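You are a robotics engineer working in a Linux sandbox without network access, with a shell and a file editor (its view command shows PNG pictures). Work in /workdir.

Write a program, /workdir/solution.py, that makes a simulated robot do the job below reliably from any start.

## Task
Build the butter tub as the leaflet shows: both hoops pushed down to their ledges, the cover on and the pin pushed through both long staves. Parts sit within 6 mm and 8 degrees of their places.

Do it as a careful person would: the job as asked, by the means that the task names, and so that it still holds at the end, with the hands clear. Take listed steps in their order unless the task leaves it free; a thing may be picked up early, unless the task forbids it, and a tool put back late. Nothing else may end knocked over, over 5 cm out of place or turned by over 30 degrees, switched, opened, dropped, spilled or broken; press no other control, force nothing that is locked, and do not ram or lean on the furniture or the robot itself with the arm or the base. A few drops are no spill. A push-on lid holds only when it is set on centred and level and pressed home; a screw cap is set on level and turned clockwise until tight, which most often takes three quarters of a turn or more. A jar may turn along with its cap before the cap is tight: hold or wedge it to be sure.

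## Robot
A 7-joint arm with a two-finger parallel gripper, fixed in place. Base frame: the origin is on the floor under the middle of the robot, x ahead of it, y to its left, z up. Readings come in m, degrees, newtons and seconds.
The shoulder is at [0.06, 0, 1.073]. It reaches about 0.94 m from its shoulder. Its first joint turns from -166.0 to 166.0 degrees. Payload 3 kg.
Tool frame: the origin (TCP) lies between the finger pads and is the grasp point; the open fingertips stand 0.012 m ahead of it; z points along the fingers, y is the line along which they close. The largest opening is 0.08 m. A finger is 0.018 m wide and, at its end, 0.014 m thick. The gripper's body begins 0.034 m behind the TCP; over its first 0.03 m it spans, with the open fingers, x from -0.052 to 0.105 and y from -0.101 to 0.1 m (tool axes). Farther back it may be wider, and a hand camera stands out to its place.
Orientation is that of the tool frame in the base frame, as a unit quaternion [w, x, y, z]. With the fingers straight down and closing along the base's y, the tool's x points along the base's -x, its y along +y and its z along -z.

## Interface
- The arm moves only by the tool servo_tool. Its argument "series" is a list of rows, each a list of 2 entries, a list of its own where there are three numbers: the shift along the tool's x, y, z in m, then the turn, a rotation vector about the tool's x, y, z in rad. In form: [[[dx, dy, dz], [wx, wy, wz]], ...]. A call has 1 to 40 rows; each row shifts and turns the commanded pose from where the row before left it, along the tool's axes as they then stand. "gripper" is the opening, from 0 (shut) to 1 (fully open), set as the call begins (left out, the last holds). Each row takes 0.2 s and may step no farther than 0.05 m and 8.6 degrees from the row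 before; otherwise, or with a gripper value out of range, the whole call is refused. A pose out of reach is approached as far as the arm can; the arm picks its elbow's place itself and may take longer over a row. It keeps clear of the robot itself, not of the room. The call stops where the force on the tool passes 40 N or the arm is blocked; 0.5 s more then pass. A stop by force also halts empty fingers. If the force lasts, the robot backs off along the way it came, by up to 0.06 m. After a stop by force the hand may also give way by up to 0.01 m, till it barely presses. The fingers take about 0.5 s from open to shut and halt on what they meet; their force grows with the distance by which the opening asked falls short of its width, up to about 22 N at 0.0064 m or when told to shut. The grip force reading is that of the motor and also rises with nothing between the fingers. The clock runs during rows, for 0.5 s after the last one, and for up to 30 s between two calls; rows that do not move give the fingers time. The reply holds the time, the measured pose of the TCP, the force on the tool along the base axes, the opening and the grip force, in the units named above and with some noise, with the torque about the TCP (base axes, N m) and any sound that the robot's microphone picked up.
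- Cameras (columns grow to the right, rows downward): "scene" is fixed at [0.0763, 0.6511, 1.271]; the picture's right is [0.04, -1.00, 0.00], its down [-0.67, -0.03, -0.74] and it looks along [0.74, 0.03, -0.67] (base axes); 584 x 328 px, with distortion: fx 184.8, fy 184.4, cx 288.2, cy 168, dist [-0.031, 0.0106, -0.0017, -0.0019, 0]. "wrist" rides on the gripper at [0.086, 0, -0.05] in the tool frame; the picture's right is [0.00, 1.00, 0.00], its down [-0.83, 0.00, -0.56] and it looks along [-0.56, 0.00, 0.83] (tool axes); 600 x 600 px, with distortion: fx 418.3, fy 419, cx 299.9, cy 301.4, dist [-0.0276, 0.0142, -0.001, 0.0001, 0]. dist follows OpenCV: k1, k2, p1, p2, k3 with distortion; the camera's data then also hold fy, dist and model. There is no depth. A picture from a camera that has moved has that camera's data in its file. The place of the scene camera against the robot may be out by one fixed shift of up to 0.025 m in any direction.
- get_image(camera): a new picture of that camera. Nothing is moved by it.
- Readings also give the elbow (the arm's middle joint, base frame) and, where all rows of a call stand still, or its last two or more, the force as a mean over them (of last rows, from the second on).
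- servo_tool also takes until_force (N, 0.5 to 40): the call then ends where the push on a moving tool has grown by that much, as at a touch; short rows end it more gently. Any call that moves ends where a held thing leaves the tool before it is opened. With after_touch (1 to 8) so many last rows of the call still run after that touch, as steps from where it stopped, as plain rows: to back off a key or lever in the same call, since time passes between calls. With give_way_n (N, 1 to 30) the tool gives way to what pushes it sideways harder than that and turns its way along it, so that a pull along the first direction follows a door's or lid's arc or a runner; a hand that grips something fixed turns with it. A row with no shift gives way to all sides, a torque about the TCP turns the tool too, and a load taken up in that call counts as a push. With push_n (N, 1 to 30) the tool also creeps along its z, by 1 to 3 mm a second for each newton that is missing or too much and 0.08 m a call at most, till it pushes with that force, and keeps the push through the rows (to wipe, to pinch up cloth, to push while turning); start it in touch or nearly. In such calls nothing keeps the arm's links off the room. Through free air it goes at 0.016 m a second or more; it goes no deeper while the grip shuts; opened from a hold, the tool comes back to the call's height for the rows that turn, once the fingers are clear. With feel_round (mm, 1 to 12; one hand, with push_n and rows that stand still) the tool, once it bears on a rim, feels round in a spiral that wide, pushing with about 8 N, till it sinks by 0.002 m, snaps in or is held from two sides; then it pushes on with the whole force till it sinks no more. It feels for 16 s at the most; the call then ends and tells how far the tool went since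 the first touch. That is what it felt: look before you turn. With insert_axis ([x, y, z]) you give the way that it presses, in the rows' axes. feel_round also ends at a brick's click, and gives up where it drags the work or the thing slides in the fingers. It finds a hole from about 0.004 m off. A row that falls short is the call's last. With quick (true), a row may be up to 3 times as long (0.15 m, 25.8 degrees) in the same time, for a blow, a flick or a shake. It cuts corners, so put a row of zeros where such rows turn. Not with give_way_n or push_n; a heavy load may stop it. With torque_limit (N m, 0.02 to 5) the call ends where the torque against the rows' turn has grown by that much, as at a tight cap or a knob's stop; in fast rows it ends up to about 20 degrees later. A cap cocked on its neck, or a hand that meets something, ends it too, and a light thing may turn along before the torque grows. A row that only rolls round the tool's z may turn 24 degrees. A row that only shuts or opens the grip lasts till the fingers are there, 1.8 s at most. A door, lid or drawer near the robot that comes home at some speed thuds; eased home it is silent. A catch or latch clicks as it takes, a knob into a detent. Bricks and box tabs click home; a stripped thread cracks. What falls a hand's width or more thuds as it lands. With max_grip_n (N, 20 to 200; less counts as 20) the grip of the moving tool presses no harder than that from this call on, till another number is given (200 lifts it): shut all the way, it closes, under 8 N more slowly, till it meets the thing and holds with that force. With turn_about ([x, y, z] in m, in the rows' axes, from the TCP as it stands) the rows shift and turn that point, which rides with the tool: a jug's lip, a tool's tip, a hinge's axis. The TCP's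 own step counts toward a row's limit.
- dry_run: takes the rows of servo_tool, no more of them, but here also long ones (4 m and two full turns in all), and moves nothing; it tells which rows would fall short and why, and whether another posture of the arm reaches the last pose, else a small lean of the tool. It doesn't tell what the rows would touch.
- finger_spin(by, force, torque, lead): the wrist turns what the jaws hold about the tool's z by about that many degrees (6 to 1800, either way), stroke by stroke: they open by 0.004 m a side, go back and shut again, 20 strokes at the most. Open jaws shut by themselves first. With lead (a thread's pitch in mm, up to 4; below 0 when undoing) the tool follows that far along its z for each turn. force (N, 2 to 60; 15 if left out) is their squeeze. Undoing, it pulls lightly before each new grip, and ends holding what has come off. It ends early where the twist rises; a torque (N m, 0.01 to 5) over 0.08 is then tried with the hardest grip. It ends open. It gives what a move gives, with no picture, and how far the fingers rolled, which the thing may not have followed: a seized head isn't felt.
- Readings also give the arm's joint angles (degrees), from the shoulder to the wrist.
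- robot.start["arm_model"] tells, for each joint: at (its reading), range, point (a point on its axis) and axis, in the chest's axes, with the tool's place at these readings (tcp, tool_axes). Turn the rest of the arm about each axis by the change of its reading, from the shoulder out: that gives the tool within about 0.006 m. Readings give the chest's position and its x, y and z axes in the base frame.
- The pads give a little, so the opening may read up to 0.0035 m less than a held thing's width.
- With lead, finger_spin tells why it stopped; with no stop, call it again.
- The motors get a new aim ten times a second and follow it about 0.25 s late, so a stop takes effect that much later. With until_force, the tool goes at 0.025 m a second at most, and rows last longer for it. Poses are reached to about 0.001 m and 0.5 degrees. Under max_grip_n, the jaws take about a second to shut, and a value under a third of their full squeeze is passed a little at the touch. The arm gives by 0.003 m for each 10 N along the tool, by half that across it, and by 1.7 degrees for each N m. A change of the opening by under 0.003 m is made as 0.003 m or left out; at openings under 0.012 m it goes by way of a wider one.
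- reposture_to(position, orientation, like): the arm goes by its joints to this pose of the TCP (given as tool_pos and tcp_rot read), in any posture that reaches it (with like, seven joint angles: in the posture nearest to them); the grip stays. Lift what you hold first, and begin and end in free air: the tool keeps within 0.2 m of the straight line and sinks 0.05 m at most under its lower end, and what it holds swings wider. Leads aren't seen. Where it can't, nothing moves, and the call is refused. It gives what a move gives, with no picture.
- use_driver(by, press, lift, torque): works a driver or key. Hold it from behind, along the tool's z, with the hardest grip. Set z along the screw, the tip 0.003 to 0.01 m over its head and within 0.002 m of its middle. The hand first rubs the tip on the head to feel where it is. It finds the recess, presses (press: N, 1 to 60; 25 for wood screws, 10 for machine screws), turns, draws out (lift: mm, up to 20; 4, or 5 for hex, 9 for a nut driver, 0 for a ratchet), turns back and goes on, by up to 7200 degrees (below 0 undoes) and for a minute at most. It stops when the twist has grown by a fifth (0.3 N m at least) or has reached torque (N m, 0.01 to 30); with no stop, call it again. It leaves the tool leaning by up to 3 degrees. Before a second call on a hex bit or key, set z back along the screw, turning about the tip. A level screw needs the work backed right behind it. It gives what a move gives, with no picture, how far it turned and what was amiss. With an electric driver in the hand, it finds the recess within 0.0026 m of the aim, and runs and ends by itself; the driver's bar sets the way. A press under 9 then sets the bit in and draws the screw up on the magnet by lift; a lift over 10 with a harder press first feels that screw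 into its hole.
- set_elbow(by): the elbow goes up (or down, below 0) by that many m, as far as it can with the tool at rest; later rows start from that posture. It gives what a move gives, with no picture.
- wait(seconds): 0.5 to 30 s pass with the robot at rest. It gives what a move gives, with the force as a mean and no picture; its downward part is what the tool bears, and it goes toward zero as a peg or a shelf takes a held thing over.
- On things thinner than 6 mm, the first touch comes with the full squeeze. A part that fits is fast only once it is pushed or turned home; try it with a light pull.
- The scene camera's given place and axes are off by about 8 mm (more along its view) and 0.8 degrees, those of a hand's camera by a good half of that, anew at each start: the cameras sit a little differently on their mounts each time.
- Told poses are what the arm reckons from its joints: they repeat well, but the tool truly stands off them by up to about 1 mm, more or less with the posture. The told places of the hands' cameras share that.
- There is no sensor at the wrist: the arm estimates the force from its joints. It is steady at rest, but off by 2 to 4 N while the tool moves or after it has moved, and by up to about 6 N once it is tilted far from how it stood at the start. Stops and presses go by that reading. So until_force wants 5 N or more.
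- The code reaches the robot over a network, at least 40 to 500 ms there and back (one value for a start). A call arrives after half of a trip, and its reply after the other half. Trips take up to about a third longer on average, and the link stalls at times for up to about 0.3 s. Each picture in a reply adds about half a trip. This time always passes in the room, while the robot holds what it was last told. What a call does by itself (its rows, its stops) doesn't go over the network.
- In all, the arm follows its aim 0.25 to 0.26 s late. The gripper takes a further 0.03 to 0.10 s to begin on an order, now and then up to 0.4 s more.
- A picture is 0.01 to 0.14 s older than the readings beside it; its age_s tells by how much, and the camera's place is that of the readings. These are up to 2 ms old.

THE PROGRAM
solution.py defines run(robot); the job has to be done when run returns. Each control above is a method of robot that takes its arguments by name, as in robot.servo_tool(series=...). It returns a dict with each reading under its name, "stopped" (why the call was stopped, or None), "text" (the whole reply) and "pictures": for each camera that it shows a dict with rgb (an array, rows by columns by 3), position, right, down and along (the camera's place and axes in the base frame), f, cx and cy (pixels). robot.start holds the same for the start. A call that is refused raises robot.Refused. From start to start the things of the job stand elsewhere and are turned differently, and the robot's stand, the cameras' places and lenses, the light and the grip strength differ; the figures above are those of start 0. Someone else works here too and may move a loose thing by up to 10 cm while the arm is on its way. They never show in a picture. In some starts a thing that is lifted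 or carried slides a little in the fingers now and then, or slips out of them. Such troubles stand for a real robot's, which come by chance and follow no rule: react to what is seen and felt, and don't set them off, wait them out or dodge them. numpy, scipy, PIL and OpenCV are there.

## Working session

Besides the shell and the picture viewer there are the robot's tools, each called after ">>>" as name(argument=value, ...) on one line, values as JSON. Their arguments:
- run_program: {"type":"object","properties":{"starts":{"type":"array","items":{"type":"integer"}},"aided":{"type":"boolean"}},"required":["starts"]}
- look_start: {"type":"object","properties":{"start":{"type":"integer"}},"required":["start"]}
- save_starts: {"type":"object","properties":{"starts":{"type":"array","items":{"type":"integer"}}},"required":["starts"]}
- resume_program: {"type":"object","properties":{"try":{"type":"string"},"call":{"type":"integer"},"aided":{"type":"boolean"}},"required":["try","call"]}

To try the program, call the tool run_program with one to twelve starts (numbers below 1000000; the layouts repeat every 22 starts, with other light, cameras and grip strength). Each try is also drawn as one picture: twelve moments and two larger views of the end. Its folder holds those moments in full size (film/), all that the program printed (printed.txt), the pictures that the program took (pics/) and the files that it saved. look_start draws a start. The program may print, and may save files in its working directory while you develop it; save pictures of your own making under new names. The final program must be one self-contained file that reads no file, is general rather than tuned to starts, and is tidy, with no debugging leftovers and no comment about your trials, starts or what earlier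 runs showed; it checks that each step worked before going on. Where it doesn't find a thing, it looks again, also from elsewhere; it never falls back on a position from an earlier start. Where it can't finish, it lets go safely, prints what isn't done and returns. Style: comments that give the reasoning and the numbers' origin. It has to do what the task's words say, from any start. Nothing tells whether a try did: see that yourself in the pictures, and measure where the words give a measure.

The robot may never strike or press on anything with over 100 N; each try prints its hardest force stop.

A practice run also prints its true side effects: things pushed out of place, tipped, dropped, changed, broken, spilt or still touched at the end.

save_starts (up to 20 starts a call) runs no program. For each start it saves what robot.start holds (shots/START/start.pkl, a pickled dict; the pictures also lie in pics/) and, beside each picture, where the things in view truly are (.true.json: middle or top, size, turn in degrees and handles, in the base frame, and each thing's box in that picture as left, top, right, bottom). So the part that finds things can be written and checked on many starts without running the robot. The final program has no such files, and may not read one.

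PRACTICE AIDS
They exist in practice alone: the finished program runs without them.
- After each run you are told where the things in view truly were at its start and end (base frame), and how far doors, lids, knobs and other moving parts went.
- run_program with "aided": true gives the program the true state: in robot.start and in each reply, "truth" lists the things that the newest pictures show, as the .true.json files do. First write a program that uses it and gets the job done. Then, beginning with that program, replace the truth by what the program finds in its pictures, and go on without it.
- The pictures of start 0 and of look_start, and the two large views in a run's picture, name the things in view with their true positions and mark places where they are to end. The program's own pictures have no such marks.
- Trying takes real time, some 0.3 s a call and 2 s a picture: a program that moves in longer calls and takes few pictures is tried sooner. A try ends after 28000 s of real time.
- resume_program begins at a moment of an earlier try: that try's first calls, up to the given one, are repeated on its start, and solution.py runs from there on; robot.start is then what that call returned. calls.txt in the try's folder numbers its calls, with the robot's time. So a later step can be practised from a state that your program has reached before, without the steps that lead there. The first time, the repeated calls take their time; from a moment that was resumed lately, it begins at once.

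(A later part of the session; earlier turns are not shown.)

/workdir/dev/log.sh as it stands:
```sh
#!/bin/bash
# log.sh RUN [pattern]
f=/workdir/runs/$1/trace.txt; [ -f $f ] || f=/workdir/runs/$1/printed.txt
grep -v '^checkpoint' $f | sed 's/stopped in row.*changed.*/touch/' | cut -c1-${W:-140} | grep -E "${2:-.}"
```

```bash
cd /workdir/dev && wc -l src/*.py && cat src/10_geometry.py src/20_parts.py
```

```text
   191 src/10_geometry.py
   220 src/20_parts.py
   145 src/30_arm.py
   337 src/40_vision.py
   493 src/50_finding.py
   194 src/60_motion.py
   443 src/70_scene.py
   324 src/80_grasps.py
   319 src/82_places.py
   239 src/84_plans.py
   332 src/86_hand.py
   158 src/90_job.py
  3395 total
from contextlib import contextmanager
from dataclasses import dataclass
from functools import cached_property, lru_cache, partial
from itertools import product

import cv2
import numpy as np
from scipy.spatial.transform import Rotation

# ------------------------------------------------------------------ geometry
# Lengths are in m and angles in rad unless a name says otherwise. A pose is a
# 4 x 4 matrix. A box is a 5 x 3 array: its three axes, its middle, its half sizes.

MM = 0.001
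DEG = np.pi / 180
UP = np.array([0.0, 0.0, 1.0])
norm = np.linalg.norm


def unit(v):
    v = np.asarray(v, float)
    return v / (norm(v, axis=-1, keepdims=True) + 1e-12)


def dot(a, b):
    return np.einsum("...i,...i->...", a, b)


def rot(axis, angle):
    """Rotation matrices about x, y or z (axis 0, 1, 2)."""
    angle = np.asarray(angle, float)
    i, j = (axis + 1) % 3, (axis + 2) % 3
    R = np.zeros(angle.shape + (3, 3))
    R[..., axis, axis] = 1
    R[..., i, i] = R[..., j, j] = np.cos(angle)
    R[..., j, i] = np.sin(angle)
    R[..., i, j] = -R[..., j, i]
    return R


def from_rotvec(w):
    return Rotation.from_rotvec(w).as_matrix()


def to_rotvec(R):
    return Rotation.from_matrix(R).as_rotvec()


def axes(z, x):
    """The right-handed frame with this z, and its x as near to the given x as can be."""
    z = unit(z)
    y = unit(np.cross(z, x))
    return np.stack([np.cross(y, z), y, z + 0 * y], -1)


def pose(R=np.eye(3), p=(0, 0, 0)):
    R, p = np.asarray(R, float), np.asarray(p, float)
    T = np.zeros(np.broadcast_shapes(R.shape[:-2], p.shape[:-1]) + (4, 4))
    T[..., :3, :3], T[..., :3, 3], T[..., 3, 3] = R, p, 1
    return T


def inv(T):
    Rt = np.swapaxes(T[..., :3, :3], -1, -2)
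    return pose(Rt, -(Rt @ T[..., :3, 3:])[..., 0])


def apply(T, points):
    return np.asarray(points, float) @ np.swapaxes(T[..., :3, :3], -1, -2) + (
        T[:3, 3] if T.ndim == 2 else T[..., None, :3, 3])


def shifted(T, by):
    return pose(T[..., :3, :3], T[..., :3, 3] + by)


def heading(v):
    return np.arctan2(v[..., 1], v[..., 0])


def level_dir(angle):
    return rot(2, angle)[..., 0]


def angle_between(a, b):
    return np.arccos(np.clip(dot(unit(a), unit(b)), -1, 1))


def apart(A, B):
    """Distance and angle between two poses."""
    return norm(A[:3, 3] - B[:3, 3]), norm(to_rotvec(A[:3, :3].T @ B[:3, :3]))


def close_to(A, B, distance, angle):
    return bool(np.all(np.less(apart(A, B), (distance, angle))))


def between(A, B, step, turn):
    """Poses on the straight way from A to B (A left out), at most step and turn apart."""
    w = to_rotvec(A[:3, :3].T @ B[:3, :3])
    way = B[:3, 3] - A[:3, 3]
    n = int(max(1, np.ceil(norm(way) / step), np.ceil(norm(w) / turn)))
    f = np.arange(1, n + 1)[:, None] / n
    return pose(A[:3, :3] @ from_rotvec(f * w), A[:3, 3] + f * way)


def within(points, area, margin=0.0):
    """Which points lie over an area that is given by two corners."""
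    return ((points[..., :2] > area[0] + margin) & (points[..., :2] < area[1] - margin)).all(-1)


def box(x, y, z):
    """A box from its spans along x, y and z in mm."""
    lo, hi = np.sort(np.array([x, y, z], float).T, 0) * MM
    return np.vstack([np.eye(3), (lo + hi) / 2, (hi - lo) / 2])


def placed(T, boxes):
    """Boxes (n) carried by one pose or by many: the result is (..., n, 5, 3)."""
    out = boxes @ np.swapaxes(T[..., None, :3, :3], -1, -2)
    out[..., 3, :] += T[..., None, :3, 3]
    out[..., 4, :] = boxes[..., 4, :]
    return out


def grown(boxes, by):
    out = boxes.copy()
    out[..., 4, :] += by
    return out


SIGNS = np.array([[x, y, z] for x in (-1, 1) for y in (-1, 1) for z in (-1, 1)], float)
NO_BOXES = np.zeros((0, 5, 3))


def corners(boxes):
    return boxes[..., 3:4, :] + (SIGNS * boxes[..., 4:5, :]) @ boxes[..., :3, :]


def point_gaps(points, boxes):
    """Distance of each point (n) from each box (m), 0 inside: (n, m)."""
    local = points @ boxes[:, :3].reshape(-1, 3).T - dot(boxes[:, :3], boxes[:, 3:4]).ravel()
    out = np.maximum(np.abs(local) - boxes[:, 4].ravel(), 0).reshape(len(points), len(boxes), 3)
    return np.sqrt(dot(out, out))


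def pair_gaps(a, b):
    """Gap between boxes a[i] and b[i] by the 15 separating axes; below 0 where they overlap."""
    R = a[:, :3] @ np.swapaxes(b[:, :3], 1, 2)
    A = np.abs(R)
    t = dot(a[:, :3], (b[:, 3] - a[:, 3])[:, None])
    ha, hb = a[:, 4], b[:, 4]
    best = np.maximum((np.abs(t) - ha - dot(A, hb[:, None])).max(1),
                      (np.abs((t[:, None] @ R)[:, 0]) - hb - (ha[:, None] @ A)[:, 0]).max(1))
    i, j = [1, 2, 0], [2, 0, 1]
    reach = np.abs(t[:, j, None] * R[:, i] - t[:, i, None] * R[:, j])
    width = (ha[:, i, None] * A[:, j] + ha[:, j, None] * A[:, i]
             + hb[:, None, i] * A[:, :, j] + hb[:, None, j] * A[:, :, i])
    length = np.sqrt(np.maximum(1 - R * R, 0))
    crossed = np.where(length > 0.05, (reach - width) / np.maximum(length, 0.05), -np.inf)
    return np.maximum(best, crossed.max((1, 2)))


def gaps(moving, fixed, far=0.03):
    """For each moving box, the gap to the nearest fixed box, cut off at far."""
    flat = moving.reshape(-1, 5, 3)
    out = np.full(len(flat), float(far))
    for s in range(0, len(flat), 4000):
        a = flat[s:s + 4000]
        reach = norm(a[:, 4], axis=1) + far
        lo, hi = (a[:, 3] - reach[:, None]).min(0), (a[:, 3] + reach[:, None]).max(0)
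        span = (np.abs(fixed[:, :3]) * fixed[:, 4, :, None]).sum(1)
        b = fixed[((fixed[:, 3] + span > lo) & (fixed[:, 3] - span < hi)).all(1)]
        i, j = np.nonzero(point_gaps(a[:, 3], b) < reach[:, None])
        if len(i):
            np.minimum.at(out, s + i, pair_gaps(a[i], b[j]))
    return out.reshape(moving.shape[:-2])


def hidden(eye, points, boxes):
    """Which points have one of the boxes between them and the eye."""
    if not len(boxes) or not len(points):
        return np.zeros(len(points), bool)
    start = dot(boxes[:, :3], eye - boxes[:, 3:4])
    way = ((points - eye) @ boxes[:, :3].reshape(-1, 3).T).reshape(len(points), -1, 3)
    way = 1 / np.where(np.abs(way) < 1e-9, 1e-9, way)
    mid, half = -start * way, boxes[:, 4] * np.abs(way)
    enter, leave = (mid - half).max(2), (mid + half).min(2)
    return ((enter < leave) & (enter < 1) & (leave > 0)).any(1)


# ------------------------------------------------------------------ the kit
# Sizes in mm, measured by fitting these same outlines to close pictures of the parts.


def loft(rings, caps=True):
    """Edges (start, end and both face normals) of a solid stacked from counter-clockwise rings along z."""
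    S = np.asarray(rings, float) * MM
    nxt = np.roll(S, -1, 1)
    side = unit(np.cross(unit(nxt[1:] - S[:-1]), unit(S[1:] - nxt[:-1])))
    cap = np.tile(UP, (1, S.shape[1], 1))
    faces = np.concatenate([-cap if caps else side[:1], side, cap])
    groups = ((S, S[:-1]), (nxt, S[1:]), (faces[:-1], side), (faces[1:], np.roll(side, 1, 1)))
    return np.stack([np.concatenate([g.reshape(-1, 3) for g in group]) for group in groups], 1)


def outline(ring, z, inward=False):
    """The top edge of an upright wall; inward where the wall faces the ring's middle."""
    A = np.c_[ring, np.full(len(ring), z)] * MM
    B = np.roll(A, -1, 0)
    wall = np.cross(unit(B - A), UP)
    return np.stack([A, B, np.tile(UP, (len(A), 1)), -wall if inward else wall], 1)


def circle(radius, n=48, phase=0.0):
    return radius * level_dir(phase + np.arange(n) * 2 * np.pi / n)[:, :2]


def rectangle(x, y):
    return np.array([(x[0], y[0]), (x[1], y[0]), (x[1], y[1]), (x[0], y[1])], float)


def at_height(ring, z):
    return np.c_[ring, np.full(len(ring), z)]


def carried(T, edges):
    return np.concatenate([apply(T, edges[:, :2]), edges[:, 2:] @ T[:3, :3].T], 1)


def ring_boxes(inner, outer, z, n=20):
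    half = (inner + outer) / 2 * np.tan(np.pi / n)
    return placed(pose(rot(2, np.arange(n) * 2 * np.pi / n)),
                  np.array([box((inner, outer), (-half, half), z)]))[:, 0]


def disc_boxes(apothem, z, n=10):
    """A regular polygon as the union of the strips between its opposite sides."""
    half = apothem * np.tan(np.pi / n)
    return placed(pose(rot(2, np.arange(n // 2) * 2 * np.pi / n)),
                  np.array([box((-apothem, apothem), (-half, half), z)]))[:, 0]


class Shape:
    """A part's edges as sample points, the boxes round it, and boxes within it that hide its far edges."""

    def __init__(self, name, edges, boxes, core=NO_BOXES, step=0.006):
        self.name, self.boxes, self.core = name, np.array(boxes), np.array(core)
        self.edges = edges = np.concatenate(edges)
        length = norm(edges[:, 1] - edges[:, 0], axis=1)
        bend = angle_between(edges[:, 2], edges[:, 3])
        keep = (length > 1.5 * MM) & (bend > 2 * DEG)
        edges, length, bend = edges[keep], length[keep], bend[keep]
        count = np.maximum(1, np.round(length / step)).astype(int)
        e = np.repeat(np.arange(len(edges)), count)
        f = np.concatenate([(np.arange(c) + 0.5) / c for c in count])[:, None]
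        self.points = edges[e, 0] + f * (edges[e, 1] - edges[e, 0])
        self.along = unit(edges[e, 1] - edges[e, 0])
        self.normals = edges[e, 2:]
        self.length = (length / count)[e]
        # The facets of a round surface show only where they form its outline.
        self.crease = bend[e] > 32 * DEG
        tips = corners(self.boxes).reshape(-1, 3)
        self.middle = (tips.min(0) + tips.max(0)) / 2
        self.size = norm(tips - self.middle, axis=1).max()


def stave_shape(name, height):
    """Origin: foot of the flat inner face. x points out of the tub and z up the stave."""
    def section(z, thick, cut=0.0, inner=0.0):
        # The sides are bevelled by 18 degrees (ten staves); the outer face is an arc.
        corner = thick - 3.1 * (56 + thick) / 70
        half = [17.5 + 0.325 * x - cut for x in (inner, corner)]
        arc = [(thick - (thick - corner) * s * s, half[1] * s, z) for s in np.linspace(-1, 1, 5)]
        return [(inner, half[0], z), (inner, -half[0], z)] + arc

    edges = [loft([section(0, 12.7, 2.7, 2.3), section(5.5, 14), section(52, 14), section(55, 11),
                   section(95, 11), section(98, 8), *[section(125, 8)] * (height > 125),
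                   section(height - 5, 8), section(height, 6)])]
    if name == "long stave":
        for x, sign in ((0, -1), (8, 1)):
            rim = outline(circle(HOLE_RADIUS / MM, 12), 0, inward=True)
            edges.append(carried(pose(axes((sign, 0, 0), UP), (x * MM, 0, HOLE_HEIGHT)), rim))
    steps = ((14, 21, (0, 55)), (11, 20, (55, 98)), (8, 19.2, (98, height)))
    shape = Shape(name, edges, [box((0, t), (-w, w), z) for t, w, z in steps],
                  [box((0.4, t - 3.2), (-17.3, 17.3), (max(z[0] - 3, 5), z[1] - 3)) for t, _, z in steps])
    shape.height = height * MM
    # For rough searches: some points on the sharp edges, and the straight edges that a line
    # in space may be, each with the number of turns to try about it.
    lengthwise = np.flatnonzero(shape.crease & (np.abs(shape.along[:, 2]) > 0.95))
    crosswise = np.flatnonzero(shape.crease & (np.abs(shape.along[:, 1]) > 0.9)
                               & (np.abs(np.abs(shape.points[:, 1]) - 0.011) < 0.006))
    crosswise = crosswise[np.abs(shape.points[crosswise, 2] - shape.middle[2]) > 0.058]
    shape.sparse = np.r_[lengthwise[::3], crosswise]
    y = shape.points[shape.sparse, 1]
    side = np.arange(len(y)) < len(lengthwise[::3])
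    shape.regions = np.float32([side & (y > 0), side & (y < 0), ~side]).T
    runs = [((0, 17.5, 3), (0, 17.5, height)), ((10.9, 21, 5), (10.9, 21, 52)), ((8, 20.1, 55), (8, 20.1, 95)),
            ((11.5, 21.2, 5), (7.5, 20, 95)), ((11.5, 21.2, 5), (4, 19, height)), ((5.2, 19.2, 98), (5.2, 19.2, height))]
    shape.anchors = [(*(np.array(run) * (MM, side * MM, MM)), 48) for run in runs for side in (-1, 1)]
    shape.anchors += [(*(np.array([(x, -18, z), (x, 18, z)]) * MM), 120)
                      for x, z in ((2, 0), (11, 3), (11, 53), (8, 96), (2, height))]
    return shape


@lru_cache(maxsize=None)
def crown_shape(stave, free_sides):
    """Joints hardly show, so a stave in the tub is known by its top and by its free sides (1 toward y, -1 away)."""
    y, z = stave.edges[:, :2, 1], stave.edges[:, :2, 2]
    at_side = np.abs(y).min(1) > 0.017
    shows = np.where(at_side, np.isin(np.sign(y[:, 0]), free_sides) & (z.min(1) > 0.05) | (z.max(1) > 0.13), z.min(1) > 0.119)
    return Shape(stave.name, [stave.edges[shows]], stave.boxes, stave.core, step=0.005)


def hoop_shape(name, inner):
    """Origin: middle of the lower rim. The wall is 4.5 mm thick and 17 mm high."""
    outer = inner + 4.5
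    rims = np.concatenate([outline(circle(outer), 17), outline(circle(inner), 17, inward=True)])
    lower = carried(pose(rot(0, np.pi), (0, 0, 17 * MM)), rims)
    shape = Shape(name, [rims, lower], ring_boxes(inner, outer, (0, 17)),
                  ring_boxes(inner + 1, outer - 1.5, (1, 16)), step=0.009)
    shape.radius = (inner + outer) / 2 * MM
    return shape


def cover_shape():
    """Origin: middle of the plug's underside. x runs along the handle, from flat to flat."""
    first = np.arccos(53.5 / 63)
    angles = np.linspace(first, np.pi - first, 11)
    rim = 63 * level_dir(np.r_[angles, angles + np.pi])[:, :2]
    handle = rectangle((-39.9, 39.9), (-7.9, 7.9))
    edges = [loft([at_height(rim, 8.4), at_height(rim, 17)]),
             loft([at_height(handle, 17), at_height(handle, 31.6)], caps=False)]
    grip = box((-40, 40), (-8, 8), (17, 32))
    boxes = [grip, box((-53.5, 53.5), (-40, 40), (0, 17)), box((-42, 42), (-54, 54), (0, 17)),
             box((-25, 25), (-62, 62), (8, 17))]
    core = [grown(grip, -MM), box((-52, 52), (-33, 33), (9, 16.5)), box((-33, 33), (-52, 52), (9, 16.5))]
    return Shape("cover", edges, boxes, core, step=0.008)


def pin_shape():
    """Origin: the tip. z runs to the head."""
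    profile = ((3, 0), (5, 5), (5, 145), (9.9, 145.01), (9.9, 171.5))
    return Shape("pin", [loft([at_height(circle(r, 20), z) for r, z in profile])],
                 [box((-5, 5), (-5, 5), (0, 145)), box((-9.5, 9.5), (-9.5, 9.5), (145, 171.5))],
                 [box((-3.3, 3.3), (-3.3, 3.3), (1, 146)), box((-6.8, 6.8), (-6.8, 6.8), (145.5, 171))])


def bottom_shape(rim):
    """Origin: middle of the underside. x points at one of the ten flats of the floor."""
    floor = circle(53.1 / np.cos(np.pi / 10), 10, np.pi / 10)
    edges = [outline(floor, 26), outline(circle(74.5), 28), outline(circle(71.05), 28, inward=True)]
    return Shape("tub bottom", edges if rim else edges[:1],
                 np.concatenate([ring_boxes(71, 74.5, (0, 28)), disc_boxes(54.5, (0, 26))]),
                 np.concatenate([ring_boxes(71.3, 73.3, (0, 27)), disc_boxes(52.3, (0, 25))]), step=0.008)


def board_shape(rim):
    """Origin: on the board's face where the tub belongs. The two racks lie toward -x."""
    edges = [outline(rectangle((-430, 430), (-215, 115)), -1.8)] * rim      # below its eased corner
    boxes = [box((-430, 430), (-215, 115), (-12, 0))]
    for y in RACK_ROWS:
        edges.append(outline(rectangle((-400, -130), (y - 31, y + 31)), RACK_HEIGHT))
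        boxes.append(box((-400, -130), (y - 31, y + 31), (0, RACK_HEIGHT)))
        edges += [outline(rectangle((x - 8, x + 8), (y - 23.5, y + 23.5)), RACK_HEIGHT, inward=True)
                  for x in RACK_SLOTS]
    rests = [box((x - 5, x + 5), (-175, -145), (0, 17.5)) for x in (-50, 30)]       # for the pin
    # Between its slots a rack is solid.
    ends = np.r_[-400, np.add.outer(RACK_SLOTS, (-8, 8)).ravel(), -130].reshape(-1, 2)
    core = [box(x, (y - 31, y + 31), (0, RACK_HEIGHT)) for x in ends for y in RACK_ROWS]
    core += [box((-400, -130), (y + s * 23.5, y + s * 31), (0, RACK_HEIGHT)) for s in (-1, 1) for y in RACK_ROWS]
    # The rests are solid up to their notches.
    core += [box((x - 5, x + 5), (-174, -146), (0, 12)) for x in (-50, 30)]
    return Shape("board", edges, boxes + rests, grown(np.array(boxes[:1] + core), -MM), step=0.012)


RACK_ROWS, RACK_SLOTS, RACK_HEIGHT = (5, -135), (-375, -320, -265, -210, -155), 21.5
BOARD_THICKNESS, BOARD_AREA = 0.010, np.array([(-430, -215), (430, 115)]) * MM
TABLE_AREA = np.array([(-570, -232), (560, 260)]) * MM      # what there is of the table round the board
HOLE_HEIGHT, HOLE_RADIUS = 0.158, 0.0062
SHORT, LONG = stave_shape("short stave", 125), stave_shape("long stave", 180)
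LIGHT_HOOP, DARK_HOOP = hoop_shape("light hoop", 66.6), hoop_shape("dark hoop", 63.6)
BOTTOM, FLOOR = bottom_shape(rim=True), bottom_shape(rim=False)
BOARD, RACKS = board_shape(rim=True), board_shape(rim=False)
COVER, PIN = cover_shape(), pin_shape()


class Part:
    """A shape and the pose at which it was last seen."""

    def __init__(self, shape, T, score=0.0):
        self.shape, self.T, self.score = shape, T, score
        self.gain = self.lead = self.shown = 0.0
        self.failed = []        # grasps that did not hold, as tool poses in the part's frame
        self.shoves = 0         # how often it was moved only to make room
        self.doubts = 0         # how many close looks running did not bear it out
        self.stuck = False      # whether no move was found for it where it lies

    @property
    def boxes(self):
        return placed(self.T, self.shape.boxes)

    @property
    def middle(self):
        return apply(self.T, self.shape.middle)


def boxes_of(parts):
    return np.concatenate([NO_BOXES] + [part.boxes for part in parts])
```

```bash
cd /workdir/dev && W=260 ./log.sh 052_start288 'SEARCH|MOVE|Trouble' | head -50; ls /workdir/runs/052_start288 | head -80
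```

```text
[86 t92 c52] SEARCH 26 missing {'long stave': -1, 'short stave': 1} strays 4 UNSEEN [('short stave', [-408.0, 1.0, 62.0], 0), ('address label', [710.0, 80.0, 65.0], 0), ('pasta box', [700.0, -60.0, 20.0], 0), ('wrapped cheese', [680.0, -155.0, 10.0], 0)] UNTRU
[109 t147 c55] SEARCH 7 missing {'long stave': -1, 'short stave': 1} strays 2 UNSEEN [('short stave', [-408.0, 1.0, 62.0], 0)] UNTRUE []
[135 t178 c57] SEARCH 7 missing {'long stave': -1, 'short stave': 1} strays 4 UNSEEN [('short stave', [-408.0, 1.0, 62.0], 0)] UNTRUE []
[159 t205 c59] SEARCH 7 missing {'long stave': -1, 'short stave': 1} strays 2 UNSEEN [('short stave', [-408.0, 1.0, 62.0], 0)] UNTRUE []
[182 t229 c61] SEARCH 7 missing {'long stave': -1, 'short stave': 1} strays 2 UNSEEN [('short stave', [-408.0, 1.0, 62.0], 0)] UNTRUE []
[203 t251 c63] SEARCH 7 missing {'long stave': -1, 'short stave': 1} strays 2 UNSEEN [('short stave', [-408.0, 1.0, 62.0], 0)] UNTRUE []
[227 t280 c66] SEARCH 7 missing {'long stave': -1, 'short stave': 1} strays 2 UNSEEN [('short stave', [-408.0, 1.0, 62.0], 0)] UNTRUE []
[248 t302 c68] SEARCH 7 missing {'long stave': -1, 'short stave': 1} strays 2 UNSEEN [('short stave', [-408.0, 1.0, 62.0], 0)] UNTRUE []
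[271 t325 c71] SEARCH 7 missing {'long stave': -1, 'short stave': 1} strays 2 UNSEEN [('short stave', [-408.0, 1.0, 62.0], 0)] UNTRUE []
[271 t325 c72] MOVE long stave (-375,5,90) up [-0. -0.  1.] -> 0 (64,0,95) c0.2
[306 t382 c76] MOVE long stave (-402,-55,5) up [-0.99 -0.08 -0.07] -> None (-320,5,90) c2.7
[333 t423 c79] MOVE long stave (-321,6,90) up [ 0. -0.  1.] -> 5 (-64,0,95) c0.2
[370 t477 c82] MOVE short stave (-404,59,62) up [-0.  0.  1.] -> 1 (51,39,67) c1.5
[403 t522 c85] MOVE short stave (-281,-57,62) up [ 0. -0.  1.] -> 4 (-53,38,67) c1.5
[449 t574 c90] SEARCH 7 missing {'long stave': -1, 'short stave': 1} strays 2 UNSEEN [('short stave', [-408.0, 1.0, 62.0], 0)] UNTRUE []
[449 t574 c90] Trouble: the short stave slipped out of the fingers
[449 t574 c91] MOVE short stave (-33,52,34) up [ 1.   -0.02 -0.03] -> None (215,-175,7) c4.8
[484 t632 c99] MOVE short stave (-170,-95,26) up [ 0.94 -0.03  0.34] -> None (-155,-135,63) c2.2
[511 t673 c106] MOVE short stave (-155,-135,63) up [0.01 0.   1.  ] -> None (-375,-135,63) c1.9
[536 t714 c108] MOVE short stave (-375,-135,62) up [-0.  0.  1.] -> 4 (-52,39,67) c1.5
[575 t768 c113] MOVE short stave (-162,-47,24) up [0.94 0.34 0.07] -> None (-265,-135,63) c2.8
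[604 t802 c116] SEARCH 7 missing {'long stave': -1, 'short stave': 1} strays 1 UNSEEN [('short stave', [-408.0, 1.0, 62.0], 0)] UNTRUE []
[604 t802 c116] Trouble: the short stave was not where it had been seen
[604 t802 c119] MOVE short stave (-202,-32,27) up [ 0.93 -0.22  0.29] -> None (-155,-135,63) c2.0
[629 t844 c121] MOVE short stave (-154,-135,63) up [ 0. -0.  1.] -> 2 (19,62,67) c0.4
[663 t890 c125] MOVE short stave (215,-175,7) up [ 1. -0.  0.] -> None (-320,5,63) c2.7
[691 t933 c128] MOVE short stave (-320,5,63) up [ 0. -0.  1.] -> 3 (-21,61,67) c0.5
[729 t988 c132] MOVE short stave (-439,-136,2) up [-0.9   0.44 -0.07] -> None (-265,5,63) c3.3
[762 t1035 c134] MOVE short stave (-265,5,62) up [-0. -0.  1.] -> 6 (-52,-39,67) c2.6
[799 t1090 c139] MOVE short stave (-362,102,6) up [-0.99 -0.07 -0.12] -> None (215,-175,6) c3.6
[834 t1141 c142] MOVE short stave (215,-175,6) up [-1.   -0.   -0.09] -> None (-320,5,63) c2.9
[867 t1188 c145] MOVE short stave (-320,5,62) up [-0.  0.  1.] -> 9 (51,-37,67) c1.5
[907 t1242 c150] MOVE short stave (-202,75,6) up [-0.99  0.08 -0.07] -> slide 0 (-197,86,6) cinf
[930 t1277 c152] MOVE short stave (-198,84,6) up [-0.99  0.11 -0.07] -> slide 0 (-174,84,6) cinf
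[947 t1301 c155] MOVE short stave (-175,82,5) up [-0.99  0.11 -0.06] -> slide -10 (-186,87,6) cinf
[964 t1328 c157] MOVE short stave (-184,87,7) up [-0.99  0.09 -0.07] -> None (-210,-135,63) c3.5
[987 t1361 c159] MOVE short stave (-210,-135,62) up [-0.  0.  1.] -> 7 (-19,-60,67) c0.5
[1084 t1467 c166] SEARCH 21 missing {'long stave': -1, 'short stave': 1} strays 2 UNSEEN [('short stave', [-410.0, 2.0, 62.0], 0), ('address label', [710.0, 80.0, 65.0], 0), ('pasta box', [700.0, -60.0, 20.0], 0), ('wrapped cheese', [680.0, -155.0, 10.0], 0)] 
[1108 t1494 c168] SEARCH 7 missing {'long stave': -1, 'short stave': 1} strays 2 UNSEEN [('short stave', [-410.0, 2.0, 62.0], 0)] UNTRUE []
[1108 t1494 c168] Trouble: no short stave can be taken
[1169 t1553 c173] SEARCH 20 missing {'long stave': -1, 'short stave': 1} strays 6 UNSEEN [('short stave', [-410.0, 2.0, 62.0], 0), ('address label', [710.0, 80.0, 65.0], 0), ('pasta box', [700.0, -60.0, 20.0], 0), ('wrapped cheese', [680.0, -155.0, 10.0], 0)] 
[1193 t1581 c175] SEARCH 7 missing {'long stave': -1, 'short stave': 1} strays 6 UNSEEN [('short stave', [-410.0, 2.0, 62.0], 0)] UNTRUE []
[1193 t1581 c175] Trouble: no short stave can be taken
[1259 t1643 c180] SEARCH 22 missing {'long stave': -1, 'short stave': 1} strays 4 UNSEEN [('short stave', [-410.0, 2.0, 62.0], 0), ('address label', [710.0, 80.0, 65.0], 0), ('label feeder', [710.0, 106.0, 27.0], 0), ('wrapped cheese', [680.0, -155.0, 10.0], 0
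[1281 t1667 c182] SEARCH 7 missing {'long stave': -1, 'short stave': 1} strays 4 UNSEEN [('short stave', [-410.0, 2.0, 62.0], 0)] UNTRUE []
[1281 t1667 c182] Trouble: no short stave can be taken
[1345 t1733 c188] SEARCH 21 missing {'long stave': -1, 'short stave': 1} strays 1 UNSEEN [('short stave', [-410.0, 2.0, 62.0], 0), ('address label', [710.0, 80.0, 65.0], 0), ('pasta box', [700.0, -60.0, 20.0], 0), ('wrapped cheese', [680.0, -155.0, 10.0], 0)] 
[1369 t1761 c190] SEARCH 7 missing {'long stave': -1, 'short stave': 1} strays 1 UNSEEN [('short stave', [-410.0, 2.0, 62.0], 0)] UNTRUE []
[1369 t1761 c190] Trouble: no short stave can be taken
[1438 t1837 c195] SEARCH 21 missing {'long stave': -1, 'short stave': 1} strays 1 UNSEEN [('short stave', [-410.0, 2.0, 62.0], 0), ('address label', [710.0, 80.0, 65.0], 0), ('pasta box', [700.0, -60.0, 20.0], 0), ('wrapped cheese', [680.0, -155.0, 10.0], 0)] 
calls.txt
cp_1019.pkl
cp_1108.pkl
cp_1193.pkl
cp_1281.pkl
cp_1369.pkl
cp_1462.pkl
cp_1550.pkl
cp_1639.pkl
cp_1727.pkl
cp_1813.pkl
cp_1905.pkl
cp_271.pkl
cp_306.pkl
cp_333.pkl
cp_370.pkl
cp_403.pkl
cp_449.pkl
cp_484.pkl
cp_511.pkl
cp_536.pkl
cp_575.pkl
cp_604.pkl
cp_629.pkl
cp_663.pkl
cp_691.pkl
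cp_729.pkl
cp_762.pkl
cp_799.pkl
cp_834.pkl
cp_867.pkl
cp_907.pkl
cp_930.pkl
cp_947.pkl
cp_964.pkl
cp_987.pkl
film
film.png
held.pkl
pics
printed.txt
q.txt
solution.py
trace.txt
truth.txt
```

```bash
cd /workdir/dev && cat src/40_vision.py
```

```text
# ------------------------------------------------------------------ pictures, and fitting outlines to them

# Brightness and two colour differences from red, green and blue: wood on wood may differ in colour alone.
COLOUR_MIX = np.float32([[0.3, 0.55, 0.15], [1, -1, 0], [0, -1, 1]])


class Calibration:
    """How far the hand camera truly sits from its told place, in its own axes, and the joints from their readings."""

    def __init__(self):
        self.mount, self.joints = np.eye(4), np.zeros(7)

    def arm_error(self, q):
        """The motion from the tool's told pose to its true one."""
        return tool_pose(q + self.joints) @ inv(tool_pose(q))


class View:
    """A picture with its lens distortion taken out, and the camera's pose.

    Some thirty are kept at a time, so their images are stored as small integers, in 64ths and in 40ths.
    """

    def __init__(self, picture, calibration, q, opening=None):
        rgb = np.asarray(picture["rgb"])
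        self.size = np.array(rgb.shape[1::-1])
        self.f = np.array([picture["f"], picture.get("fy", picture["f"])])
        self.centre = np.array([picture["cx"], picture["cy"]])
        K = np.array([[self.f[0], 0, self.centre[0]], [0, self.f[1], self.centre[1]], [0, 0, 1]])
        rgb = cv2.undistort(rgb, K, np.array(picture.get("dist", np.zeros(5)), float))
        frame = np.column_stack([picture[k] for k in ("right", "down", "along")])
        self.told = pose(Rotation.from_matrix(frame).as_matrix(), picture["position"])
        self.calibration, self.q = calibration, q
        self.mount = self.true = None
        self.free = np.zeros(rgb.shape[:2], np.uint8)
        self.free[5:-5, 5:-5] = 1
        if opening is not None:
            self.uncovered(self.free, placed(self.T @ inv(CAMERA @ calibration.mount), grown(fingers(opening), 3 * MM)))
        self.colour = np.int16(np.round(64 * cv2.transform(cv2.GaussianBlur(np.float32(rgb), (0, 0), 0.7), COLOUR_MIX)))
        # The gradient that noise and wood grain give; most of a picture has no edge.
        self.grain = float(np.median(self.gradient()[0][::5, ::5])) + 0.15

    @property
    def brightness(self):
        return self.colour[..., 0] / np.float32(64)

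    def gradient(self):
        """The colour gradient's size, and its direction as the cosine and sine of the doubled angle."""
        gx, gy = (cv2.Sobel(self.colour, cv2.CV_32F, dx, 1 - dx, scale=1 / 8 / 64) for dx in (1, 0))
        xx, yy, xy = (cv2.GaussianBlur(dot(a, b), (0, 0), 0.6) for a, b in ((gx, gx), (gy, gy), (gx, gy)))
        size = np.hypot(xx - yy, 2 * xy) + 1e-6
        return np.sqrt(size), (xx - yy) / size, 2 * xy / size

    @cached_property
    def edges(self):
        """Thinned edges, smeared by a pixel, with their doubled angles: clutter sums to 0 along an outline.

        The last two layers tell where the picture is free, and where it is not plain.
        """
        size, c, s = self.gradient()
        across = np.dstack([np.sqrt(np.abs(1 + c) / 2), np.copysign(np.sqrt(np.abs(1 - c) / 2), s)])
        grid = np.dstack(np.meshgrid(*(np.arange(n, dtype=np.float32) for n in self.size)))
        ridge = (size >= self.sample(grid + across, size)) & (size > self.sample(grid - across, size))
        strength = ridge * np.clip(size / self.grain / 2.5 - 0.5, 0, 1) * self.free
        smeared = cv2.GaussianBlur(np.dstack([strength * c, strength * s]), (0, 0), 1.1) * 2.5
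        return np.int8(np.dstack([np.round(40 * smeared), self.free, size > 3.5 * self.grain]))

    def broad_edges(self, without=NO_BOXES):
        """The edges smeared more widely, for rough poses, less those that the given boxes cover."""
        free = self.uncovered(self.free.copy(), without)
        smeared = cv2.GaussianBlur(self.edges[..., :2] * np.float32(free[..., None]), (0, 0), 1.6) * 1.55
        return np.int8(np.dstack([np.round(smeared).clip(-127, 127), free, self.edges[..., 3]]))

    @cached_property
    def dullness(self):
        """High where the picture is dark and grey. A shadow darkens the wood but leaves its hue."""
        rgb = cv2.transform(cv2.GaussianBlur(np.float32(self.colour), (0, 0), 0.7), np.linalg.inv(COLOUR_MIX) / 64)
        red, _, blue = cv2.split(np.log(rgb + 4))
        return np.int16(np.round(64 * (blue - 2 * red)))

    @cached_property
    def segments(self):
        """The straight edges of 14 pixels or more, as pairs of pixels."""
        grey = np.clip(self.brightness * 1.6 / self.grain, 0, None)
        grey = np.where(grey < 170, grey, 170 + 85 * np.tanh((grey - 170) / 120)).astype(np.uint8)
        found = cv2.createLineSegmentDetector(cv2.LSD_REFINE_STD, 1.0).detect(grey)[0]
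        ends = np.zeros((0, 2, 2)) if found is None else found.reshape(-1, 2, 2).astype(float)
        return ends[(norm(ends[:, 1] - ends[:, 0], axis=1) > 14) & (self.lookup(self.free, ends.mean(1)) > 0)]

    def evidence(self, points, along, field=None):
        """About 1 where the picture has an edge through the point in that direction, and whether it shows it."""
        lens = np.array([[self.f[0], 0, self.centre[0]], [0, self.f[1], self.centre[1]], [0, 0, 1]])
        M = (lens @ self.T[:3, :3].T).astype(np.float32)
        size = points.shape[:-1]
        x, y, w = M @ points.reshape(-1, 3).T.astype(np.float32, copy=False) - np.float32(M @ self.eye)[:, None]
        dx, dy, dw = M @ np.broadcast_to(along, points.shape).reshape(-1, 3).T.astype(np.float32, copy=False)
        w = 1 / np.maximum(w, 1e-3)
        x, y = x * w, y * w
        dx, dy = dx - x * dw, dy - y * dw
        cell = (np.clip(y + 0.5, 0, self.size[1] - 1.0, dtype=np.float32).astype(np.int32) * int(self.size[0])
                + np.clip(x + 0.5, 0, self.size[0] - 1.0, dtype=np.float32).astype(np.int32))
        c, s, free = np.float32((self.edges if field is None else field).reshape(-1, 4).take(cell, 0).T[:3])
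        xx, yy = dx * dx, dy * dy
        return ((c * (yy - xx) - 2 * s * dx * dy) / (40 * (xx + yy) + 1e-5)).reshape(size), free.reshape(size)

    @property
    def T(self):
        """The camera's true pose; it is reckoned anew after each calibration."""
        if self.mount is not self.calibration.mount:
            self.mount = self.calibration.mount
            self.true = self.calibration.arm_error(self.q) @ self.told @ self.mount
        return self.true

    @property
    def eye(self):
        return self.T[:3, 3]

    def uncovered(self, mask, boxes):
        """Clear in the mask what these boxes cover."""
        for tips in corners(boxes):
            if self.local(tips)[:, 2].min() > 0.005:
                cv2.fillConvexPoly(mask, cv2.convexHull(self.pixels(tips).astype(np.int32)), 0)
        return mask

    def local(self, points):
        T = self.T
        return (points - T[:3, 3]) @ T[:3, :3]

    def pixels(self, points):
        X = self.local(points)
        return X[..., :2] / np.maximum(X[..., 2:], 1e-3) * self.f + self.centre

    def rays(self, pixels):
        flat = (pixels - self.centre) / self.f
        return np.concatenate([flat, np.ones_like(flat[..., :1])], -1) @ self.T[:3, :3].T

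    def lookup(self, image, pixels):
        """The image's values at the nearest pixels; beyond the picture, those at its border."""
        u = np.clip(pixels + 0.5, 0, self.size - 1).astype(int)
        return image[u[..., 1], u[..., 0]]

    def shows(self, points):
        return self.lookup(self.free, self.pixels(points)) > 0

    def sample(self, pixels, image):
        """Interpolated values on a grid of pixels (rows, columns, 2)."""
        values = cv2.remap(image, np.float32(pixels), None, cv2.INTER_LINEAR, borderMode=cv2.BORDER_REPLICATE)
        return values / np.float32(64) if image.dtype == np.int16 else values


def seen(part, view, cover=NO_BOXES):
    """The indices of the part's edge points that the view should show."""
    shape, eye = part.shape, apply(inv(part.T), view.eye)
    facing = dot(shape.normals, (eye - shape.points)[:, None]) > 0
    i = np.flatnonzero((facing[:, 0] != facing[:, 1]) | (facing[:, 0] & shape.crease))
    i = i[view.shows(apply(part.T, shape.points[i]))]
    i = i[~hidden(eye, shape.points[i], shape.core)]
    return i[~hidden(view.eye, apply(part.T, shape.points[i]), cover)]


def search(view, points, along, reach):
    """Look across each edge point for an edge within reach pixels.

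    Gives the normal, how far along it the edge lies, how clear it is (0 to 1) and the pixels per m of edge.
    """
    u = view.pixels(points)
    t = (view.pixels(points + 0.1 * MM * along) - u) / (0.1 * MM)
    scale = norm(t, axis=1) + 1e-9
    t = t / scale[:, None]
    n = t[:, ::-1] * [-1, 1]
    s = np.arange(-reach - 1, reach + 1.01, 0.5)
    line = (u[:, None] + s[:, None] * n[:, None]).astype(np.float32)
    profile = sum(view.sample(line + np.float32(k * t[:, None]), view.colour) for k in (-2, 0, 2))
    step = profile[:, 2:] - profile[:, :-2]
    step = np.sqrt(dot(step, step)) / (3 * view.grain)
    s, middle = s[2:-2], step[:, 1:-1]
    merit = ((middle > step[:, 2:]) & (middle >= step[:, :-2])) * np.log1p(middle ** 2 / 4) * np.exp(-1.4 * (s / reach) ** 2)
    rows, k = np.arange(len(u)), merit.argmax(1)
    before, peak, after = (step[rows, k + d] for d in range(3))
    offset = s[k] + 0.25 * (before - after) / np.minimum(before - 2 * peak + after, -1e-6)
    clear = np.clip(peak / 2.5 - 0.5, 0, 1) * (merit[rows, k] > 0)
    return n, np.where(clear > 0, offset, 0), clear, scale


def pull(view, points, n):
    """How many pixels each point's image moves along n for each m that the point moves, in the base frame."""
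    X = view.local(points)
    g = n * view.f / X[:, 2:]
    return np.c_[g, -dot(g, X[:, :2]) / X[:, 2]] @ view.T[:3, :3].T


def nudged(T, about, step):
    """A pose shifted by step[:3] and turned by step[3:] about a point."""
    R = from_rotvec(step[3:])
    return pose(R, about - R @ about + step[:3]) @ T


def robust_step(J, offset, weight, stiffness, spread):
    """Least squares for J step = offset, in which edges that miss by more than spread pixels count less."""
    step, H = np.zeros(J.shape[1]), np.diag(stiffness)
    for widen in (2, 1.4, 1, 1):
        w = weight / (1 + ((J @ step - offset) / (widen * spread)) ** 2) ** 2
        H = (J.T * w) @ J + np.diag(stiffness)
        step = np.linalg.solve(H, (J.T * w) @ offset)
    return step, H


# Weak springs that keep a fit from drifting where the pictures say nothing: 1 pixel for 2 mm or 2 degrees.
LOOSE = 1 / np.array([2 * MM] * 3 + [2 * DEG] * 3) ** 2
LEVEL = LOOSE * [1, 1, 1, 1e8, 1e8, 1]
STANDING = LOOSE * [1, 1, 1e8, 1, 1, 1]
SLIDING = LOOSE * [1, 1, 1e8, 1e8, 1e8, 1]


def matches(part, view, cover, reach):
    i = seen(part, view, cover)
    if not len(i):
        return None
    points = apply(part.T, part.shape.points[i])
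    n, offset, clear, scale = search(view, points, part.shape.along[i] @ part.T[:3, :3].T, reach)
    return i, points, n, offset, clear, scale * part.shape.length[i]


def near_boxes(part, views, boxes):
    """Those of the boxes that could stand between the part and one of the views."""
    if not len(boxes):
        return boxes
    way = np.concatenate([np.linspace(part.middle, view.eye, 8) for view in views])
    return boxes[point_gaps(way, boxes).min(0) < part.shape.size + 0.03]


def fit(part, views, cover=NO_BOXES, reaches=(5, 3, 2, 2), stiffness=LOOSE):
    """Move the part till its edges lie on those of the pictures."""
    for reach in reaches:
        rows, middle = [], part.middle
        for view in views:
            found = matches(part, view, cover, reach)
            if found:
                _, points, n, offset, clear, pixels = found
                g = pull(view, points, n)
                rows.append(np.c_[g, np.cross(points - middle, g), offset, clear * np.minimum(pixels / 6, 1.5)])
        if rows:
            rows = np.concatenate(rows)
            step, _ = robust_step(rows[:, :6], rows[:, 6], rows[:, 7], stiffness, max(0.7, reach / 3))
            part.T = nudged(part.T, middle, step)
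    return part


def pin_scores(poses, views, cover):
    """How much duller than its surroundings the pin would be at these poses, from 0 to 1.

    Both sides of the shaft, both sides of the head and the ends are scored apart, so that no mere line passes.
    """
    heights = np.r_[np.linspace(14, 136, 8), 150, 158, 166]
    radii = np.where(heights < 145, 5, 9.9)
    # Pairs of points within and without the outline, as height and distance from the axis.
    pairs = np.array([[(z, side * (r - 2.2)), (z, side * (r + 3.5))] for side in (-1, 1) for z, r in zip(heights, radii)]
                     + [[(4, 0), (-5, 0)], [(168, 0), (179, 0)], [(149, 8), (138, 9.5)], [(149, -8), (138, -9.5)]]) * MM
    regions = np.repeat(np.eye(5), (8, 3, 8, 3, 4), 0)
    along = poses[:, None, None, :3, 2]
    spine = poses[:, None, None, :3, 3] + pairs[..., :1] * along
    found = total = 0
    for view in views:
        points = spine + pairs[..., 1:] * unit(np.cross(along, view.eye - spine))
        tones = view.sample(view.pixels(points).reshape(len(poses), -1, 2), view.dullness)
        shown = view.shows(points).all(2) & ~hidden(view.eye, points[:, :, 0].reshape(-1, 3), cover).reshape(len(poses), -1)
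        found, total = found + np.tanh((tones[:, ::2] - tones[:, 1::2]) / 0.5) * shown, total + shown + 0.1
    shares = found @ regions / (total @ regions)
    return 0.5 * shares.mean(1) + 0.5 * shares.min(1)


def rate(part, views, cover=NO_BOXES):
    """Set the part's score, the share of its visible edges that the pictures bear out, and its gain.

    Shown is the length of those edges. The gain is the length of edge found less half the length missed, in pixels. It serves to
    compare rival poses, so edges that run together in a picture count once.
    """
    found = total = 0.0
    for view in views:
        match = matches(part, view, cover, 2)
        if match:
            _, points, n, offset, clear, pixels = match
            u = view.pixels(points).astype(np.float32)
            n, half = n.astype(np.float32), pixels.astype(np.float32) / 2
            t = n[:, ::-1] * np.float32([-1, 1])
            across, along = (np.abs(d @ u.T - dot(d, u)[:, None]) for d in (n, t))
            overlap = np.clip(half + half[:, None] - along, 0, 2 * np.minimum(half, half[:, None]))
            crowd = (overlap * np.clip(2 - across / 1.2, 0, 1) * (np.abs(n @ n.T) > 0.9)).sum(1)
            weight = pixels * pixels / np.maximum(crowd, 1e-6)
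            found += (weight * clear * np.exp(-0.5 * (offset / 0.6) ** 2)).sum()
            total += weight.sum()
    if part.shape is PIN:       # its own shadow may blur its edges, so its tone counts too
        found = max(found, 0.6 * (found + total * pin_scores(part.T[None], views, cover)[0]))
    part.score, part.gain, part.shown = found / (total + 30), found - 0.5 * (total - found), total
    return part


def likeliest_fit(fits, before):
    """Of two fits that are about as good, the one nearer to the part's pose before is the likelier."""
    def merit(part):
        moved = norm(part.middle - apply(before, part.shape.middle))
        return part.gain - 0.02 * part.shown * min(moved / (2 * MM), 2)

    return max(fits, key=merit, default=None)


def calibrate(calibration, parts, sightings):
    """Fit the errors of the camera's mount and of the joints along with the poses of level parts seen from many sides.

    A sighting is the part's index, a view, and the part as fitted to that view alone.
    """
    marks = []
    for k, view, own in sightings:
        found = matches(own, view, NO_BOXES, 2)
        if found:
            i, points, n, offset, clear, _ = found
            marks.append((k, view, i, n, dot(view.pixels(points), n) + offset, clear))
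    # The mount is off by about 4 mm and 0.5 degrees, a joint by 0.1: that weighs as a quarter pixel at a dozen points.
    scale = 0.25 / np.repeat([4 * MM, 0.5 * DEG, 0.1 * DEG], (3, 3, 7))
    stiffness = np.r_[np.tile(LEVEL, len(parts)), LOOSE, np.full(7, LOOSE[-1])] / 100
    for spread in (20, 5, 1.5, 0.7):
        errors = np.r_[calibration.mount[:3, 3], to_rotvec(calibration.mount[:3, :3]), calibration.joints]
        rows = [np.c_[np.zeros((13, 6 * len(parts))), np.diag(scale), -scale * errors, np.full(13, 12)]]
        for k, view, i, n, mark, clear in marks:
            points = apply(parts[k].T, parts[k].shape.points[i])
            g = pull(view, points, n)
            own, (spin, pivots) = g @ view.T[:3, :3], joint_axes(view.q)
            by_parts = np.zeros((len(g), 6 * len(parts)))
            by_parts[:, 6 * k:6 * k + 6] = np.c_[g, np.cross(points - parts[k].middle, g)]
            by_arm = -np.c_[own, np.cross(view.local(points), own), dot(np.cross(spin, points[:, None] - pivots), g[:, None])]
            rows.append(np.c_[by_parts, by_arm, mark - dot(view.pixels(points), n), clear])
        rows = np.concatenate(rows)
        step, _ = robust_step(rows[:, :-2], rows[:, -2], rows[:, -1], stiffness, spread)
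        for k, part in enumerate(parts):
            part.T = nudged(part.T, part.middle, step[6 * k:6 * k + 6])
        calibration.mount = calibration.mount @ pose(from_rotvec(step[-10:-7]), step[-13:-10])
        calibration.joints = calibration.joints + step[-7:]
```

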